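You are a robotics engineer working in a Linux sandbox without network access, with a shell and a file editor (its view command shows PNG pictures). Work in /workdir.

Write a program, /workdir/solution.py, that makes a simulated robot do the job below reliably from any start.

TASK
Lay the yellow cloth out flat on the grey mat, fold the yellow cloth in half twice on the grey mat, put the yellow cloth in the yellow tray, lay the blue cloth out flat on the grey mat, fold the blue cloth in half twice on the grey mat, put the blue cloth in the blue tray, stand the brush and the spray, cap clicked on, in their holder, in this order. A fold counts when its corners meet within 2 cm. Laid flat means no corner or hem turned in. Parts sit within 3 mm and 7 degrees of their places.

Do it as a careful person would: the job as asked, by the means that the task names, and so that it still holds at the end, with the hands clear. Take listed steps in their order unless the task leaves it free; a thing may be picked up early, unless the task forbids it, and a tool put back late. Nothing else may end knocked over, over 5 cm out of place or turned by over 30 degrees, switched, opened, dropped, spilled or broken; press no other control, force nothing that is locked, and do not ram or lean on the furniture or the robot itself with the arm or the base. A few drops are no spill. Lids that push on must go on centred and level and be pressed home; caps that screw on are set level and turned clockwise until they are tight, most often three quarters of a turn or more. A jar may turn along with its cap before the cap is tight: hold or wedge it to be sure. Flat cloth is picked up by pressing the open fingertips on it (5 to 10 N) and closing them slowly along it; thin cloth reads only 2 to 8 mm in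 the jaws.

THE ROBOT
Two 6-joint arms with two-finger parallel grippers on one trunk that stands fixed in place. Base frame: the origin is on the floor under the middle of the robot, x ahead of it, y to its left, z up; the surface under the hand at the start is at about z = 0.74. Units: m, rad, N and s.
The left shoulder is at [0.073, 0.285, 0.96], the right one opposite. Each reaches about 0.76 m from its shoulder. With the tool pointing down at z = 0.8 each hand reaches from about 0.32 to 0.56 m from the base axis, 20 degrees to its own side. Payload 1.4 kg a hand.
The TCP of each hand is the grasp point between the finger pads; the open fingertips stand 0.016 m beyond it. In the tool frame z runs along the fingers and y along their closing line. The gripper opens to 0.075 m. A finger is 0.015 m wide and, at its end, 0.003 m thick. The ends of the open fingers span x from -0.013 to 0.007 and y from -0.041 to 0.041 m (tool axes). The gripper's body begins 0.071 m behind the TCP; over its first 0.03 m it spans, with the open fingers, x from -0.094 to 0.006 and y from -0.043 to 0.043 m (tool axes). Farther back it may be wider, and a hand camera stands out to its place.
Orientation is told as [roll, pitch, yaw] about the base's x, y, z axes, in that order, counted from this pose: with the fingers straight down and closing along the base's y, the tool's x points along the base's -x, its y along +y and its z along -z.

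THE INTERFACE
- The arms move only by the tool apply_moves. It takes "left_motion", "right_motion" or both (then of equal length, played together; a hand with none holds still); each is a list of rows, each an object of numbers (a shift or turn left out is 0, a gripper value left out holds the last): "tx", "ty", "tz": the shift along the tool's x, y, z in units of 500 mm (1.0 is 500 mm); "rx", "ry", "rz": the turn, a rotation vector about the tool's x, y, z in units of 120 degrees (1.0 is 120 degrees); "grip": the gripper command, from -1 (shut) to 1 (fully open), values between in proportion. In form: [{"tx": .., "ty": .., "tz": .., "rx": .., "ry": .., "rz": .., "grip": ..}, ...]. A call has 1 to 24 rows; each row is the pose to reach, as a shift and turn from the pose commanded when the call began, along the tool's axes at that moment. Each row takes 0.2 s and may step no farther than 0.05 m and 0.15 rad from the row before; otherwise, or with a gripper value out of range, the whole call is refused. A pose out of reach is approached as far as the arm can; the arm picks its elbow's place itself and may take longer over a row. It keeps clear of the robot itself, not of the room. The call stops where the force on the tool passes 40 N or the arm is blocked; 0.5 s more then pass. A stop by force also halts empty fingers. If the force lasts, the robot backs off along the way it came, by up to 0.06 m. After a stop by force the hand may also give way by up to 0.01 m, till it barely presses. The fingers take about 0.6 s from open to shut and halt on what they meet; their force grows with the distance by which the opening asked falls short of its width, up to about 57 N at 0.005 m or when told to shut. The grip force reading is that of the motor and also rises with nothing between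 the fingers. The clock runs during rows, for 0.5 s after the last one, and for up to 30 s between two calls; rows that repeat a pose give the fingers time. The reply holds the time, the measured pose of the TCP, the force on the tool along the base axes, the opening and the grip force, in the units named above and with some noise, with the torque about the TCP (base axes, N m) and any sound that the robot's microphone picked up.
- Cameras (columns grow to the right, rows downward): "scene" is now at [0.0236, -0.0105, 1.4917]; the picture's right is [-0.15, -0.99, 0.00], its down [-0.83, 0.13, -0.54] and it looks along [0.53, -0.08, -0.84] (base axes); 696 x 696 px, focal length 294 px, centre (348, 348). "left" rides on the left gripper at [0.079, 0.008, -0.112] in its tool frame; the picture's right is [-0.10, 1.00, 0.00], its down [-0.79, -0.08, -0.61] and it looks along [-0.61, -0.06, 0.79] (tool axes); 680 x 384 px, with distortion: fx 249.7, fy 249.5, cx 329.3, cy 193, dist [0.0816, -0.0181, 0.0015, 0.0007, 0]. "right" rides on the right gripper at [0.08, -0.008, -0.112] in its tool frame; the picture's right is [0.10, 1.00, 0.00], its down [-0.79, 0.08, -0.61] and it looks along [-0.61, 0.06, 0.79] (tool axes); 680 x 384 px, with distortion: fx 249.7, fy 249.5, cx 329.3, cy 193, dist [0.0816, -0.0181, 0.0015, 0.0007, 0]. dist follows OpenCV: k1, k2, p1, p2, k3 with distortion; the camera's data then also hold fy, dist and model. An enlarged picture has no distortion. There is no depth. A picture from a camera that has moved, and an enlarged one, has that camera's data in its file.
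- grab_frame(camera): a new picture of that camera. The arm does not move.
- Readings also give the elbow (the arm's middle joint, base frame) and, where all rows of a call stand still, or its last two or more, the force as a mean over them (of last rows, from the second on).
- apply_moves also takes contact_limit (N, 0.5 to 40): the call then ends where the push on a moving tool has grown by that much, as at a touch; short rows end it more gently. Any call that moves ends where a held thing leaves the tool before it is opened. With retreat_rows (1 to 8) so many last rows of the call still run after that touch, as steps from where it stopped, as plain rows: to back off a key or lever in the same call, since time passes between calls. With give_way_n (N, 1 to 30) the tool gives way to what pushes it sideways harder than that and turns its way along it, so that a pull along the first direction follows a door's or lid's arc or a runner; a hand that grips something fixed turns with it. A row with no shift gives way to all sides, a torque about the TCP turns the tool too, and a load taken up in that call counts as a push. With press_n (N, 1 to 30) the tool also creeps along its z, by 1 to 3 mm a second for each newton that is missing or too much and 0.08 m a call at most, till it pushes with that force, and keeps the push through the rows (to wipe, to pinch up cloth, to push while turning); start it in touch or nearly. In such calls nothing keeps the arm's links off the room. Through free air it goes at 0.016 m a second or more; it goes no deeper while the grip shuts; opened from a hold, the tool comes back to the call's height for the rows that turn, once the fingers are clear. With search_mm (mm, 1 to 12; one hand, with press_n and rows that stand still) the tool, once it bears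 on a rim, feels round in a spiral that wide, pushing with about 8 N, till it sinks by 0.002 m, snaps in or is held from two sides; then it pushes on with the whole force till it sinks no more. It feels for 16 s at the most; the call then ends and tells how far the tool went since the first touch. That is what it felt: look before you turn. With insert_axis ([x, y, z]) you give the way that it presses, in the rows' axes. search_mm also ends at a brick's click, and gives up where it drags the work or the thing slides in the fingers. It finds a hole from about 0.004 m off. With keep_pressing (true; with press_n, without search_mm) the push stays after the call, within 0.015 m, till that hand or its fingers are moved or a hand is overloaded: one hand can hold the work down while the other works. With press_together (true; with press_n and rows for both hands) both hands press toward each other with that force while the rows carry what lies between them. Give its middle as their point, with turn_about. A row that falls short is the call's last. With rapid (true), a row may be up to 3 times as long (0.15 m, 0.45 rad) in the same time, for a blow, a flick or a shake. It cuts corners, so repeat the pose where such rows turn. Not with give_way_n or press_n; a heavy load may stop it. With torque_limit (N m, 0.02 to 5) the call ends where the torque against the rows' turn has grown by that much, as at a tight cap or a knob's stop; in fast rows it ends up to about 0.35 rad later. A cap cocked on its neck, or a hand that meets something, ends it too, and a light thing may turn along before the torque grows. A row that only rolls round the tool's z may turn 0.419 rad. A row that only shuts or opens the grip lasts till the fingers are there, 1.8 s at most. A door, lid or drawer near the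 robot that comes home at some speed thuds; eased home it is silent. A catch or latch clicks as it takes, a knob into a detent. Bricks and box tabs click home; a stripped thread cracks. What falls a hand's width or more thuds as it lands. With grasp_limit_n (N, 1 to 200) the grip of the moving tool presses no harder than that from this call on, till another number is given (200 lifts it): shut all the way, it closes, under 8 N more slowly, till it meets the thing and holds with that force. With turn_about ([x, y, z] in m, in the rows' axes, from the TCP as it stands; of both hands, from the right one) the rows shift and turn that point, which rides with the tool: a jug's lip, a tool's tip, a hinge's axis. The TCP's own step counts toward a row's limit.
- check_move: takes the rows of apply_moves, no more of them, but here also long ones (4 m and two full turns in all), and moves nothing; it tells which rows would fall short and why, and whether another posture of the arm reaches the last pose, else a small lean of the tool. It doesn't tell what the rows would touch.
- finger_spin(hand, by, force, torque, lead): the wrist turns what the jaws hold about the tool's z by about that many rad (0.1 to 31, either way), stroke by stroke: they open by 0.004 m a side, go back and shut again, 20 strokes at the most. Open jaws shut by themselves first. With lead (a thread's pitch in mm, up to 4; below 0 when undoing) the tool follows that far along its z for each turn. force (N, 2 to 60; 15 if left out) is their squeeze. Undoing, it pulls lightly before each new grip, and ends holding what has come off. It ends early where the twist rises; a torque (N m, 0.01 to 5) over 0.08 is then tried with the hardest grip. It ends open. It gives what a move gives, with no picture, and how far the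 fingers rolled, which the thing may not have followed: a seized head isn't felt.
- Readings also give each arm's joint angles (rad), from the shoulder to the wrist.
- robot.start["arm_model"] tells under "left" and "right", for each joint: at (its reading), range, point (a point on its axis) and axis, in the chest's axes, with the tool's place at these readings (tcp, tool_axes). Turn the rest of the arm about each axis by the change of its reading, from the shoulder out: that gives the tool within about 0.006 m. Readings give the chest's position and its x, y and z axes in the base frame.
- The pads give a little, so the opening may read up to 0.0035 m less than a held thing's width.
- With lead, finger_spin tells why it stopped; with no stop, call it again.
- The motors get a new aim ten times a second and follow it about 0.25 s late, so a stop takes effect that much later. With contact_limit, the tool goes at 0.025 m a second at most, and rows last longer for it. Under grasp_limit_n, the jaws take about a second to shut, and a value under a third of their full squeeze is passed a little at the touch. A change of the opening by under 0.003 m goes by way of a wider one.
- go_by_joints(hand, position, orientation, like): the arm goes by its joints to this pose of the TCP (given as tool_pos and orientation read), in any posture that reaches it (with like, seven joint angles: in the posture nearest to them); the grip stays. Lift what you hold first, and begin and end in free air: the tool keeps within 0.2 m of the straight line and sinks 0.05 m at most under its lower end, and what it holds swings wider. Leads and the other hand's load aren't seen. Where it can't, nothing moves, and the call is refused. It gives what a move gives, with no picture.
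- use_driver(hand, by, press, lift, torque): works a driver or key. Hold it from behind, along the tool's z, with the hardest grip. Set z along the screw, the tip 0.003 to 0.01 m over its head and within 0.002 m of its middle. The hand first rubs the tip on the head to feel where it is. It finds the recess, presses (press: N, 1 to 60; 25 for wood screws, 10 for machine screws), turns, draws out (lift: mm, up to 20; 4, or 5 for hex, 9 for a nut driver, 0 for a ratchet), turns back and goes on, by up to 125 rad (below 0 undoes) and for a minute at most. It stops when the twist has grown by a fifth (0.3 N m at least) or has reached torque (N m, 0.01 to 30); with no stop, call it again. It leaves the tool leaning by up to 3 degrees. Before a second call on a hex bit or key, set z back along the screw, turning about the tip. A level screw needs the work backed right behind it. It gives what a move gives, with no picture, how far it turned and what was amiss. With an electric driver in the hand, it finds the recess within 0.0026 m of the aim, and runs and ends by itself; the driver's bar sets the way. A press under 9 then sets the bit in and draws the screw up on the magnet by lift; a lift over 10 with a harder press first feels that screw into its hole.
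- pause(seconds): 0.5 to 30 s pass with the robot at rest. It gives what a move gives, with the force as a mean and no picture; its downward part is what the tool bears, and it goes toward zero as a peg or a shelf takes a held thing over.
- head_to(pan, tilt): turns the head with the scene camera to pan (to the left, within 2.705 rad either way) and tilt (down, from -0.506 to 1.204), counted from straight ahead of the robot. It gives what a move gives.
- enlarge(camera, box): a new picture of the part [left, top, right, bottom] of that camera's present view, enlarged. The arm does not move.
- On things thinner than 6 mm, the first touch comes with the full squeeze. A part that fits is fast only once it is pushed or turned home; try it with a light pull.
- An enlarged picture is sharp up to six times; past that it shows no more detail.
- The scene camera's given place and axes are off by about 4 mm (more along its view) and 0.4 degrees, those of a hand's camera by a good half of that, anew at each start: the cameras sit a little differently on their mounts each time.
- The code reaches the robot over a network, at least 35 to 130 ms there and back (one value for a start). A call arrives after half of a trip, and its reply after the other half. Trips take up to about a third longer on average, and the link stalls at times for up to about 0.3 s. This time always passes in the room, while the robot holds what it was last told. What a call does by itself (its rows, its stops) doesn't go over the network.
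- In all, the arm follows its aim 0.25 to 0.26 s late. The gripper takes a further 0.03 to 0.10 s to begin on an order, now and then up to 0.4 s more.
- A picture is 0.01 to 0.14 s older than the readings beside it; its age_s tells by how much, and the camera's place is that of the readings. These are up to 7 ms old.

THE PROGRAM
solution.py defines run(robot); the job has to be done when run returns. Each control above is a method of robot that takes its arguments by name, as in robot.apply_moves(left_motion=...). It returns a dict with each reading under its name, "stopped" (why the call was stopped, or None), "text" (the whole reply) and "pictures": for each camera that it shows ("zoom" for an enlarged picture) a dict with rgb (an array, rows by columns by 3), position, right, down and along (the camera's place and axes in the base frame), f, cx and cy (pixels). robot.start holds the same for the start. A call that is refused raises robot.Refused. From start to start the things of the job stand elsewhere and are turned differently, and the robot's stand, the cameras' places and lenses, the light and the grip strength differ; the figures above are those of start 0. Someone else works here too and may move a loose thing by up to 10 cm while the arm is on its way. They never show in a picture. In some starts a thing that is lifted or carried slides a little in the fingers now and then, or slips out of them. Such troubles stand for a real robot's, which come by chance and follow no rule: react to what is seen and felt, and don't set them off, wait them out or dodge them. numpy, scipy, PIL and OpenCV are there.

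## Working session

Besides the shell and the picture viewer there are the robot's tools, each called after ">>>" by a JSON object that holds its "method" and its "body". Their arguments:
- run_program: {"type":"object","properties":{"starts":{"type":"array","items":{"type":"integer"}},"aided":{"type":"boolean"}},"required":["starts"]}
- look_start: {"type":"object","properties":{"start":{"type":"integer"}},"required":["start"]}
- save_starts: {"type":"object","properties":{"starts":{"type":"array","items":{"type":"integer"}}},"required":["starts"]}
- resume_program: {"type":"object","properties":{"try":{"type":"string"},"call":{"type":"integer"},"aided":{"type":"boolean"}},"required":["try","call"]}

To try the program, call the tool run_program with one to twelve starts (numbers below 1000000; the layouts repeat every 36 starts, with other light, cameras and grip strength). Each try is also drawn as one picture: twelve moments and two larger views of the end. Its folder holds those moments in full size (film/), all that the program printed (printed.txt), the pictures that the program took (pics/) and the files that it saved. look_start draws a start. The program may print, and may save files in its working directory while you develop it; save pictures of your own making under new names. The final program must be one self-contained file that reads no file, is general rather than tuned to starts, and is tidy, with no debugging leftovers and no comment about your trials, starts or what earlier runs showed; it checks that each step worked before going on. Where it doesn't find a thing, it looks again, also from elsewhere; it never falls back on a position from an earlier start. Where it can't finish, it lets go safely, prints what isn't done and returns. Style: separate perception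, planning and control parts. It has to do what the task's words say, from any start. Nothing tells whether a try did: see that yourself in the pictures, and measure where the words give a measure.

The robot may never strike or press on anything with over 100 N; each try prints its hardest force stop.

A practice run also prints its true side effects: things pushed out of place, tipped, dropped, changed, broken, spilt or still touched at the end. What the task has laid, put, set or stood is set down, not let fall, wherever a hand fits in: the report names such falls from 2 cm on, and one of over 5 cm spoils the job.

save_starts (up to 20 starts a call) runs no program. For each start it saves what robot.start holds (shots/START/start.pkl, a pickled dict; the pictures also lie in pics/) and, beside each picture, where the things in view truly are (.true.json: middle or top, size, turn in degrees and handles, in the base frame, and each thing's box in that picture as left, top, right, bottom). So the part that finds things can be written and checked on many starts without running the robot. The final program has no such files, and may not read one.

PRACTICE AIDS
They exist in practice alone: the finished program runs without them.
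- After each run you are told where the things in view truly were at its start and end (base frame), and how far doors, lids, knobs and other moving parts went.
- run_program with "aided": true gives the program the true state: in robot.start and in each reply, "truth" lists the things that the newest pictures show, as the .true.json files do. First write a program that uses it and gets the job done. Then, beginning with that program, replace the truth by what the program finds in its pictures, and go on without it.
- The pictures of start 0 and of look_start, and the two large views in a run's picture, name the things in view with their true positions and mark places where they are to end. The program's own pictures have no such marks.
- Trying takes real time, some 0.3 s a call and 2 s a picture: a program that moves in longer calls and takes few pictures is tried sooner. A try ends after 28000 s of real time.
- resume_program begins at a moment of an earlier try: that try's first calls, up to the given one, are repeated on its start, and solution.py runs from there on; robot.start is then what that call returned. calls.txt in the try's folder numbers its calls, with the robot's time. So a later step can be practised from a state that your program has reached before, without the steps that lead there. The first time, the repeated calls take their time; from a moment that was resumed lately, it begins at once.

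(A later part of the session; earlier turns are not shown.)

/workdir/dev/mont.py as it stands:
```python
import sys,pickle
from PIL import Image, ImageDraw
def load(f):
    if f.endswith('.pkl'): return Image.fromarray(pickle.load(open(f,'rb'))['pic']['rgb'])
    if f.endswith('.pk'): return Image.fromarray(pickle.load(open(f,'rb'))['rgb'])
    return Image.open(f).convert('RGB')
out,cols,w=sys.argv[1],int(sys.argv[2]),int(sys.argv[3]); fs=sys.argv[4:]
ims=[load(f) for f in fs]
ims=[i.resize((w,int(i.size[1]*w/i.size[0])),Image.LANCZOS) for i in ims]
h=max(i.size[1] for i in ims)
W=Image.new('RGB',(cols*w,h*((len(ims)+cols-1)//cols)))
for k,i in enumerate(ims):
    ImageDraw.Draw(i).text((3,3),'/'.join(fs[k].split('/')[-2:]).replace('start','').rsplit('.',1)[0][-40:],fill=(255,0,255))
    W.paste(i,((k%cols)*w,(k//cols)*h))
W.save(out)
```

```bash
cd /workdir; for s in 14 32 6 0 12 2 7 15; do echo == $s; grep -v "^ landed\|^ pressed\|^ spread\|sightings\|^ carried\|^ closed\|^ lifted\|^  File\|^    \|^Trace" runs/017_start$s/log.txt | sed -e 's/\[(\[.*\])\]//; s/\[(\[.*)\]//; s/Pinch(.*//' | cut -c1-170; done
```

```text
== 14
Square(middle=array([ 0.4781, -0.0395]), yaw=0.0) [#36 t=38.4 real=74] /workdir/runs/017_start14
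carry drag 0.02 3 {'left': ([0.328, 0.122], -17, 0.1)}
dragged area 443 len [249. 225. 147. 255.] cgap [12. 14.  1. 12.] hgap [ 5.  6. 13.  9.]  [#58 t=60.8 real=144]
carry hang 0.02 3 {'left': ([0.434, 0.099], 6, 0.1), 'right': ([0.314, -0.066], 100, 0.1)}
laid area 603 len [244. 251. 251. 240.] cgap [9. 3. 3. 1.] hgap [6. 3. 3. 1.]  [#85 t=88.0 real=242]
carry hang 0.0 6 {'left': ([0.37, -0.107], -33, 0.4), 'right': ([0.578, -0.089], 43, 0.4)}
laid area 618 len [251. 246. 249. 255.] cgap [18. 17.  2.  2.] hgap [11.  3.  2.  4.]  [#112 t=116.2 real=346]
remedy across [0.3618 0.1115]
   ! 120 apply_moves stopped in row 2 (left hand): the held thing left the tool; the commanded pose is now the measured one []
after_across area 624 len [250. 248. 255. 252.] cgap [13.  1.  2. 12.] hgap [3. 2. 3. 6.]  [#131 t=134.1 real=393]
remedy inboard [ 0.3473 -0.0992]
after_inboard area 567 len [229. 257. 259. 221.] cgap [10.  8.  4. 13.] hgap [10.  3.  3. 18.]  [#151 t=155.4 real=452]
carry hang 0.02 6 {'left': ([0.559, 0.104], -54, 0.3), 'right': ([0.542, -0.102], 47, 0.3)}
laid area 601 len [258. 250. 229. 255.] cgap [ 6. 10. 11.  9.] hgap [5. 6. 3. 7.]  [#179 t=183.0 real=547]
carry fold 0.02 4 {'left': ([0.458, 0.099], -90, 0.1), 'right': ([0.459, -0.125], 90, 0.1)}
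fold1 area 335 len [135. 252. 130. 260.] cgap [ 7.  0.  5. 15.] hgap [ 1.  6. 10.  8.]  [#200 t=210.1 real=630]
layers along15 right 
Refused: row 3 steps farther than a row can; nothing moved

== 32
Square(middle=array([0.4292, 0.0071]), yaw=0.0) [#36 t=40.9 real=79] /workdir/runs/017_start32
carry drag 0.02 6 {'left': ([0.306, 0.142], -4, -0.1)}
dragged area 600 len [245. 241. 244. 251.] cgap [6. 7. 1. 2.] hgap [2. 9. 4. 3.]  [#58 t=68.7 real=159]
carry hang 0.0 3 {'left': ([0.374, 0.175], 26, 0.1), 'right': ([0.282, -0.007], -54, -0.2)}
laid area 627 len [251. 257. 250. 248.] cgap [ 4. 16.  8.  0.] hgap [5. 2. 4. 3.]  [#85 t=97.0 real=259]
remedy across [ 0.3071 -0.1153]
after_across area 606 len [239. 257. 258. 240.] cgap [ 8. 10.  2.  6.] hgap [9. 2. 2. 8.]  [#105 t=117.1 real=322]
carry hang 0.02 6 {'left': ([0.299, 0.082], 55, 0.1), 'right': ([0.31, -0.107], -45, -0.0)}
laid area 606 len [244. 256. 238. 251.] cgap [17.  9.  1.  3.] hgap [3. 4. 4. 3.]  [#132 t=146.2 real=426]
remedy inboard [ 0.3011 -0.113 ]
after_inboard area 534 len [211. 219. 277. 271.] cgap [24.  9. 31.  1.] hgap [18. 18. 18.  3.]  [#151 t=167.5 real=496]
carry hang 0.0 3 {'left': ([0.473, 0.063], -48, 0.1), 'right': ([0.48, -0.146], 53, 0.3)}
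laid area 402 len [282. 212. 282. 212.] cgap [ 11. 114.  23.  45.] hgap [81. 80. 32. 33.] [] [#178 t=195.5 real=582]
carry hang 0.0 6 {'left': ([0.496, 0.082], -58, 0.1), 'right': ([0.398, 0.043], 24, 0.6)}
laid area 345 len [165. 187. 222. 181.] cgap [ 5.  9. 21.  7.] hgap [ 3. 14. 19.  7.]  [#205 t=225.6 real=673]
AttributeError: 'NoneType' object has no attribute 'pinches'

== 6
Square(middle=array([0.4811, 0.0098]), yaw=0.0) [#36 t=40.1 real=77] /workdir/runs/017_start6
carry drag 0.02 3 {'left': ([0.317, 0.159], -20, -0.0)}
dragged area 588 len [247. 238. 238. 251.] cgap [ 2. 13.  1.  4.] hgap [2. 7. 5. 2.]  [#58 t=63.3 real=147]
carry hang 0.02 3 {'left': ([0.435, 0.166], 25, 0.1), 'right': ([0.348, -0.024], 101, 0.1)}
laid area 607 len [243. 250. 256. 242.] cgap [ 9.  1. 11.  2.] hgap [7. 3. 5. 1.]  [#85 t=92.0 real=247]
carry hang 0.02 3 {'left': ([0.552, 0.126], -42, 0.3), 'right': ([0.567, -0.084], 50, 0.4)}
 MISSED ['right'] 0
Refused: row 3 steps farther than a row can; nothing moved

== 0
Square(middle=array([0.4346, 0.0113]), yaw=0.0) [#36 t=40.0 real=81] /workdir/runs/017_start0
carry drag 0.0 6 {'left': ([0.285, 0.178], -12, -0.2)}
dragged area 584 len [262. 249. 217. 249.] cgap [11. 10.  2.  1.] hgap [5. 4. 8. 5.]  [#58 t=63.3 real=149]
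carry hang 0.02 3 {'left': ([0.511, 0.11], -61, 0.2), 'right': ([0.454, -0.09], 25, 0.2)}
 MISSED ['right'] 0
   ! 78 apply_moves stopped in row 2 (right hand): the held thing left the tool; the commanded pose is now the measured one []
laid area 622 len [258. 254. 239. 251.] cgap [10.  4.  4.  1.] hgap [2. 1. 3. 4.]  [#93 t=98.4 real=270]
carry hang 0.02 3 {'left': ([0.524, 0.096], -44, 0.2), 'right': ([0.523, -0.116], 49, 0.2)}
   ! 103 apply_moves stopped in row 4 (right hand): the held thing left the tool; the commanded pose is now the measured one []
laid area 611 len [252. 251. 254. 236.] cgap [ 2.  9. 11.  5.] hgap [3. 3. 2. 4.]  [#119 t=127.6 real=375]
carry fold 0.02 4 {'left': ([0.431, 0.096], -86, 0.1), 'right': ([0.446, -0.129], 94, 0.1)}
fold1 area 327 len [124. 254. 131. 268.] cgap [ 5.  1.  2. 21.] hgap [ 2.  6. 16.  3.]  [#140 t=150.7 real=457]
layers v4roll left 
after_v4roll area 307 len [249. 122. 258. 129.] cgap [21.  4.  3.  3.] hgap [21.  3.  2. 17.]  [#157 t=169.4 real=516]
layers along15 left 
after_along15 area 322 len [251. 131. 263. 125.] cgap [19.  7.  7.  8.] hgap [10.  2.  4. 19.]  [#175 t=188.5 real=577]
layers v5 right 
after_v5 area 323 len [126. 256. 127. 264.] cgap [12.  5.  2. 16.] hgap [ 1.  4. 15.  6.]  [#193 t=207.2 real=637]
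== 12
Square(middle=array([0.4358, 0.061 ]), yaw=0.0) [#36 t=41.3 real=82] /workdir/runs/017_start12
carry drag 0.0 6 {'left': ([0.3, 0.214], -9, -0.1)}
 MISSED ['left'] 0
carry drag 0.02 3 {'left': ([0.296, 0.208], -6, -0.2)}
dragged area 579 len [251. 239. 229. 249.] cgap [17. 13.  3.  2.] hgap [ 5. 10.  7.  2.]  [#87 t=95.7 real=222]
carry hang 0.02 3 {'left': ([0.574, 0.106], -74, 0.5), 'right': ([0.476, -0.07], 51, 0.1)}
laid area 567 len [256. 223. 235. 245.] cgap [ 5. 16.  1. 12.] hgap [ 2.  9. 10.  3.]  [#115 t=131.9 real=357]
carry hang 0.0 6 {'left': ([0.318, 0.132], 59, 0.1), 'right': ([0.345, -0.064], -43, 0.1)}
laid area 615 len [254. 252. 245. 250.] cgap [17.  2. 10. 23.] hgap [ 2.  3.  4. 12.]  [#142 t=160.6 real=458]
remedy across [0.336  0.1401]
after_across area 586 len [254. 257. 235. 228.] cgap [14.  6. 12.  2.] hgap [3. 4. 4. 5.]  [#162 t=180.2 real=521]
carry hang 0.02 3 {'left': ([0.345, 0.123], 51, 0.1), 'right': ([0.336, -0.059], 125, 0.2)}
 MISSED ['left'] 0
laid area 354 len [274. 190. 274. 190.] cgap [14. 18. 47. 98.] hgap [23. 37. 72. 71.]  [#196 t=216.1 real=643]
carry hang 0.0 6 {'left': ([0.325, -0.061], -57, 0.2), 'right': ([0.534, -0.128], 7, 0.2)}
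laid area 426 len [158. 214. 225. 258.] cgap [13. 13.  5. 28.] hgap [ 6. 18. 18. 19.]  [#223 t=245.1 real=758]
carry fold 0.02 4 {'left': ([0.422, 0.143], -101, 0.1), 'right': ([0.383, -0.059], 79, 0.1)}
fold1 area 338 len [246. 140. 244. 139.] cgap [19. 11.  8.  0.] hgap [ 6.  5.  6. 15.]  [#243 t=267.1 real=838]
layers v4 left 
after_v4 area 336 len [161. 248. 130. 218.] cgap [9. 9. 0. 4.] hgap [ 4.  8.  3. 25.]  [#260 t=286.0 real=915]
layers v5 left 
after_v5 area 334 len [239. 179. 253.  97.] cgap [10. 11. 11.  0.] hgap [21.  7.  7.  6.]  [#277 t=304.1 real=982]
layers along15 left 
Refused: row 3 steps farther than a row can; nothing moved

== 2
Square(middle=array([0.5372, 0.1074]), yaw=0.0) [#34 t=37.8 real=73] /workdir/runs/017_start2
carry drag 0.02 6 {'left': ([0.416, 0.296], 11, 0.1)}
dragged area 477 len [260. 266. 140. 249.] cgap [ 5. 27.  9.  3.] hgap [15.  5.  5.  4.]  [#56 t=60.9 real=149]
carry hang 0.02 3 {'left': ([0.498, 0.258], 21, 0.1), 'right': ([0.418, 0.068], 104, 0.2)}
laid area 622 len [251. 251. 252. 247.] cgap [ 3.  3. 10.  2.] hgap [5. 2. 2. 1.]  [#84 t=90.9 real=251]
carry hang 0.02 6 {'left': ([0.428, 0.189], 67, 0.1), 'right': ([0.432, -0.024], -49, 0.1)}
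laid area 602 len [242. 254. 255. 239.] cgap [13. 19. 11.  2.] hgap [8. 7. 2. 4.]  [#111 t=124.0 real=373]
remedy bumps [ 0.4142 -0.0321]
after_bumps area 604 len [241. 257. 255. 239.] cgap [13. 19. 10.  3.] hgap [7. 4. 1. 4.]  [#123 t=136.1 real=398]
remedy slide [ 0.4111 -0.0316]
after_slide area 602 len [240. 254. 255. 241.] cgap [14. 20. 11.  2.] hgap [9. 6. 1. 4.]  [#136 t=150.3 real=427]
remedy across [ 0.4195 -0.0349]
 MISSED ['right'] 0
after_across area 603 len [240. 239. 256. 254.] cgap [ 8. 12. 10.  3.] hgap [8. 2. 2. 1.]  [#152 t=167.3 real=469]
remedy inboard [ 0.4135 -0.0402]
after_inboard area 507 len [195. 232. 284. 277.] cgap [34. 12. 47.  2.] hgap [23. 24. 24. 23.]  [#172 t=187.9 real=529]
carry hang 0.02 6 {'left': ([0.555, 0.141], -38, 0.3), 'right': ([0.58, -0.054], 59, 0.5)}
Refused: row 3 steps farther than a row can; nothing moved

== 7
Square(middle=array([0.4822, 0.0083]), yaw=0.0) [#36 t=39.0 real=80] /workdir/runs/017_start7
carry drag 0.02 6 {'left': ([0.365, 0.147], -2, 0.1)}
   ! 45 apply_moves stopped in row 4 (left hand): the held thing left the tool; the commanded pose is now the measured one []
carry drag 0.02 3 {'left': ([0.486, 0.174], 23, 0.1)}
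dragged area 537 len [263. 205. 227. 260.] cgap [16. 23. 30. 21.] hgap [12. 21. 20.  6.]  [#77 t=82.9 real=192]
carry hang 0.02 3 {'left': ([0.45, 0.185], 25, 0.1), 'right': ([0.358, 0.004], 105, 0.1)}
laid area 626 len [255. 252. 252. 246.] cgap [13.  1. 12.  1.] hgap [3. 6. 3. 3.]  [#105 t=111.3 real=296]
remedy slide [0.347  0.1258]
after_slide area 625 len [254. 251. 253. 247.] cgap [15.  1. 12.  1.] hgap [2. 6. 3. 3.]  [#119 t=124.5 real=335]
remedy inboard [0.3482 0.1241]
after_inboard area 524 len [181. 265. 279. 236.] cgap [24. 12. 12. 26.] hgap [17.  5.  2. 19.]  [#138 t=143.4 real=398]
carry hang 0.02 6 {'left': ([0.511, 0.158], -47, 0.1), 'right': ([0.521, -0.046], 32, 0.3)}
 MISSED ['left'] 0
laid area 598 len [251. 236. 257. 244.] cgap [19.  1. 20.  5.] hgap [ 3. 21.  7.  4.]  [#175 t=184.4 real=543]
remedy across [ 0.5814 -0.1111]
after_across area 571 len [261. 221. 234. 252.] cgap [22.  5.  2.  9.] hgap [3. 8. 7. 5.]  [#195 t=205.5 real=603]
carry hang 0.02 6 {'left': ([0.384, 0.082], 55, 0.1), 'right': ([0.389, -0.127], -43, 0.1)}
laid area 612 len [242. 251. 250. 252.] cgap [12.  4.  5. 14.] hgap [3. 6. 2. 9.]  [#222 t=231.4 real=686]
remedy bumps [0.3391 0.1072]
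after_bumps area 616 len [246. 251. 248. 255.] cgap [12.  5.  4. 14.] hgap [4. 6. 3. 9.]  [#232 t=240.5 real=701]
remedy across [0.3413 0.1108]
after_across area 620 len [255. 247. 249. 251.] cgap [14. 10.  3.  4.] hgap [6. 2. 5. 4.]  [#252 t=264.1 real=746]
remedy slide [0.3109 0.1065]
after_slide area 618 len [254. 247. 250. 250.] cgap [15. 10.  4.  5.] hgap [6. 3. 5. 5.]  [#264 t=275.8 real=778]
remedy inboard [0.3117 0.1051]
after_inboard area 537 len [229. 287. 270. 203.] cgap [ 2. 46.  5. 22.] hgap [27. 26.  4. 16.]  [#284 t=297.1 real=846]
carry hang 0.02 3 {'left': ([0.49, 0.14], -41, 0.1), 'right': ([0.492, -0.064], 37, 0.3)}
laid area 606 len [253. 244. 256. 240.] cgap [10. 10. 13.  5.] hgap [6. 9. 6. 3.]  [#311 t=324.5 real=958]
remedy inboard [ 0.5804 -0.113 ]
after_inboard area 606 len [237. 251. 258. 256.] cgap [10. 34.  8. 10.] hgap [27. 22.  3.  5.]  [#331 t=345.1 real=1016]
remedy slide [ 0.5754 -0.1137]
after_slide area 603 len [237. 250. 258. 256.] cgap [10. 34.  8. 10.] hgap [27. 22.  3.  5.]  [#345 t=359.5 real=1049]
remedy bumps [ 0.5752 -0.1124]
Refused: row 3 steps farther than a row can; nothing moved

== 15
Square(middle=array([0.4827, 0.158 ]), yaw=0.0) [#32 t=35.3 real=72] /workdir/runs/017_start15
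carry drag 0.02 6 {'left': ([0.381, 0.402], 1, 0.1)}
dragged area 527 len [257. 251. 185. 246.] cgap [20. 20.  2.  6.] hgap [12.  7. 20.  4.]  [#54 t=58.0 real=145]
carry hang 0.02 6 {'left': ([0.549, 0.251], -54, 0.1), 'right': ([0.504, 0.054], 14, 0.5)}
laid area 619 len [250. 242. 255. 253.] cgap [ 1. 15.  4. 17.] hgap [1. 2. 3. 2.]  [#81 t=87.2 real=266]
remedy across [0.5803 0.2448]
after_across area 612 len [252. 255. 252. 235.] cgap [ 0. 17.  8.  9.] hgap [1. 5. 4. 4.]  [#101 t=107.6 real=329]
remedy bumps [0.369  0.0237]
after_bumps area 619 len [255. 250. 250. 243.] cgap [ 1. 15.  6.  9.] hgap [1. 3. 5. 3.]  [#113 t=120.2 real=358]
remedy inboard [0.3788 0.0112]
after_inboard area 512 len [278. 150. 253. 288.] cgap [41. 19. 11.  3.] hgap [23. 13.  3. 23.]  [#132 t=139.9 real=417]
carry hang 0.0 6 {'left': ([0.519, 0.2], -37, 0.1), 'right': ([0.547, -0.003], 59, 0.5)}
laid area 630 len [246. 254. 256. 251.] cgap [5. 0. 8. 1.] hgap [1. 4. 1. 2.]  [#160 t=169.6 real=524]
carry fold 0.02 4 {'left': ([0.464, 0.239], -89, 0.1), 'right': ([0.468, 0.015], 91, 0.3)}
fold1 area 334 len [131. 254. 132. 256.] cgap [7. 2. 3. 3.] hgap [2. 2. 1. 4.]  [#181 t=197.5 real=608]
layers both left 
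after_both area 316 len [256. 129. 244. 127.] cgap [17.  4.  2.  2.] hgap [11.  2.  5. 13.]  [#198 t=215.4 real=670]
layers overedge left 
after_overedge area 318 len [243. 129. 258. 128.] cgap [ 3.  0.  4. 11.] hgap [6. 2. 6. 2.]  [#215 t=232.4 real=707]
layers along15 left 
after_along15 area 318 len [126. 257. 127. 250.] cgap [1. 2. 8. 4.] hgap [2. 4. 2. 5.]  [#233 t=251.3 real=755]
```

```bash
cd /workdir && python3 dev/mont.py /tmp/m.png 10 200 $(for s in 14 32 6 0 12 2 7 15; do ls runs/017_start$s/d*.jpg | grep -v strip; done)
```

```text
(no output)
```

View /tmp/m.png

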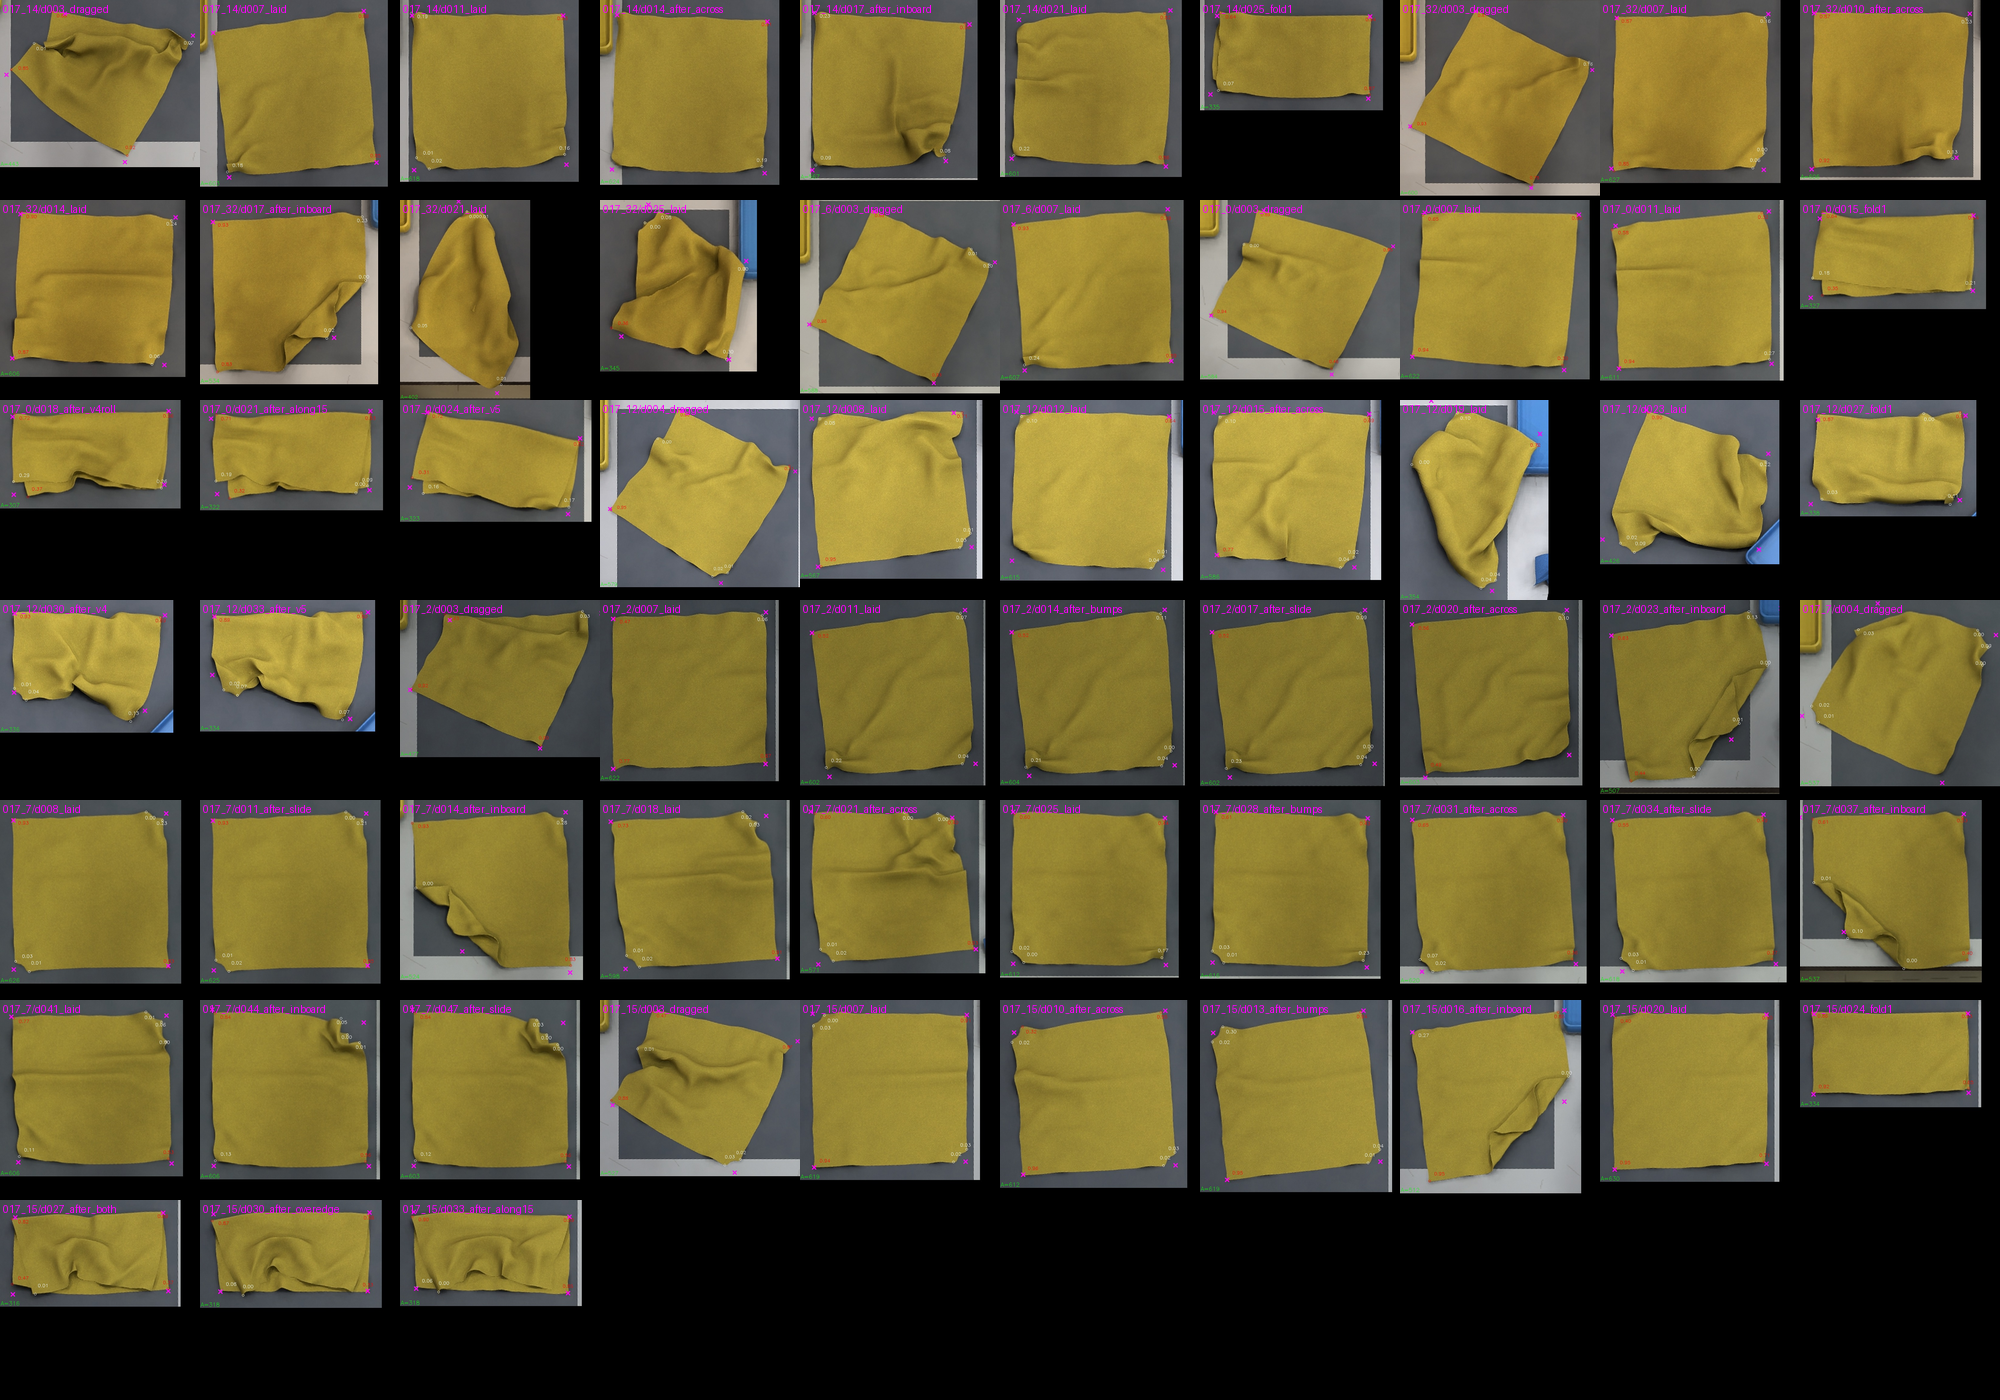

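```bash
cd /workdir; ls; wc -l src/*.py dev/*.py; ls runs | tail -12; ls runs/017_start15
```

```text
build.py
dev
kin0.py
pics
runs
shots
solution.py
src
start0
tbl.py
    24 src/00_head.py
   252 src/10_geometry.py
   167 src/20_calib.py
   208 src/30_cloth.py
   174 src/40_plan.py
   141 src/45_clothplan.py
   176 src/50_control.py
    48 src/60_setup.py
  1231 dev/S.py
    26 dev/body.py
    61 dev/cal0.py
    40 dev/cal1.py
    13 dev/cal2.py
    32 dev/cal3.py
    41 dev/dbg.py
    10 dev/e1.py
    32 dev/e2.py
    13 dev/e3.py
    46 dev/e4.py
    37 dev/e5.py
    73 dev/e6.py
    20 dev/fake.py
   126 dev/lib0.py
    50 dev/meet.py
    11 dev/meet2.py
    15 dev/mont.py
     9 dev/t1.py
    19 dev/tips.py
    79 dev/xlib.py
    11 dev/zoom.py
  3185 total
016_start15
016_start2
016_start32
016_start6
017_start0
017_start12
017_start14
017_start15
017_start2
017_start32
017_start6
017_start7
calls.txt
d001_strip_drag_l.jpg
d002_dragged.pk
d003_dragged.jpg
d004_strip_hang_l.jpg
d005_strip_hang_r.jpg
d006_laid.pk
d007_laid.jpg
d008_strip_remedy_across_l.jpg
d009_after_across.pk
d010_after_across.jpg
d011_strip_remedy_bumps_r.jpg
d012_after_bumps.pk
d013_after_bumps.jpg
d014_strip_remedy_inboard_l.jpg
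d015_after_inboard.pk
d016_after_inboard.jpg
d017_strip_hang_l.jpg
d018_strip_hang_r.jpg
d019_laid.pk
d020_laid.jpg
d021_strip_fold_l.jpg
d022_strip_fold_r.jpg
d023_fold1.pk
d024_fold1.jpg
d025_strip_layers_both_l.jpg
d026_after_both.pk
d027_after_both.jpg
d028_strip_layers_overedge_l.jpg
d029_after_overedge.pk
d030_after_overedge.jpg
d031_strip_layers_along15_l.jpg
d032_after_along15.pk
d033_after_along15.jpg
film
film.png
log.txt
pics
printed.txt
solution.py
texts.txt
```

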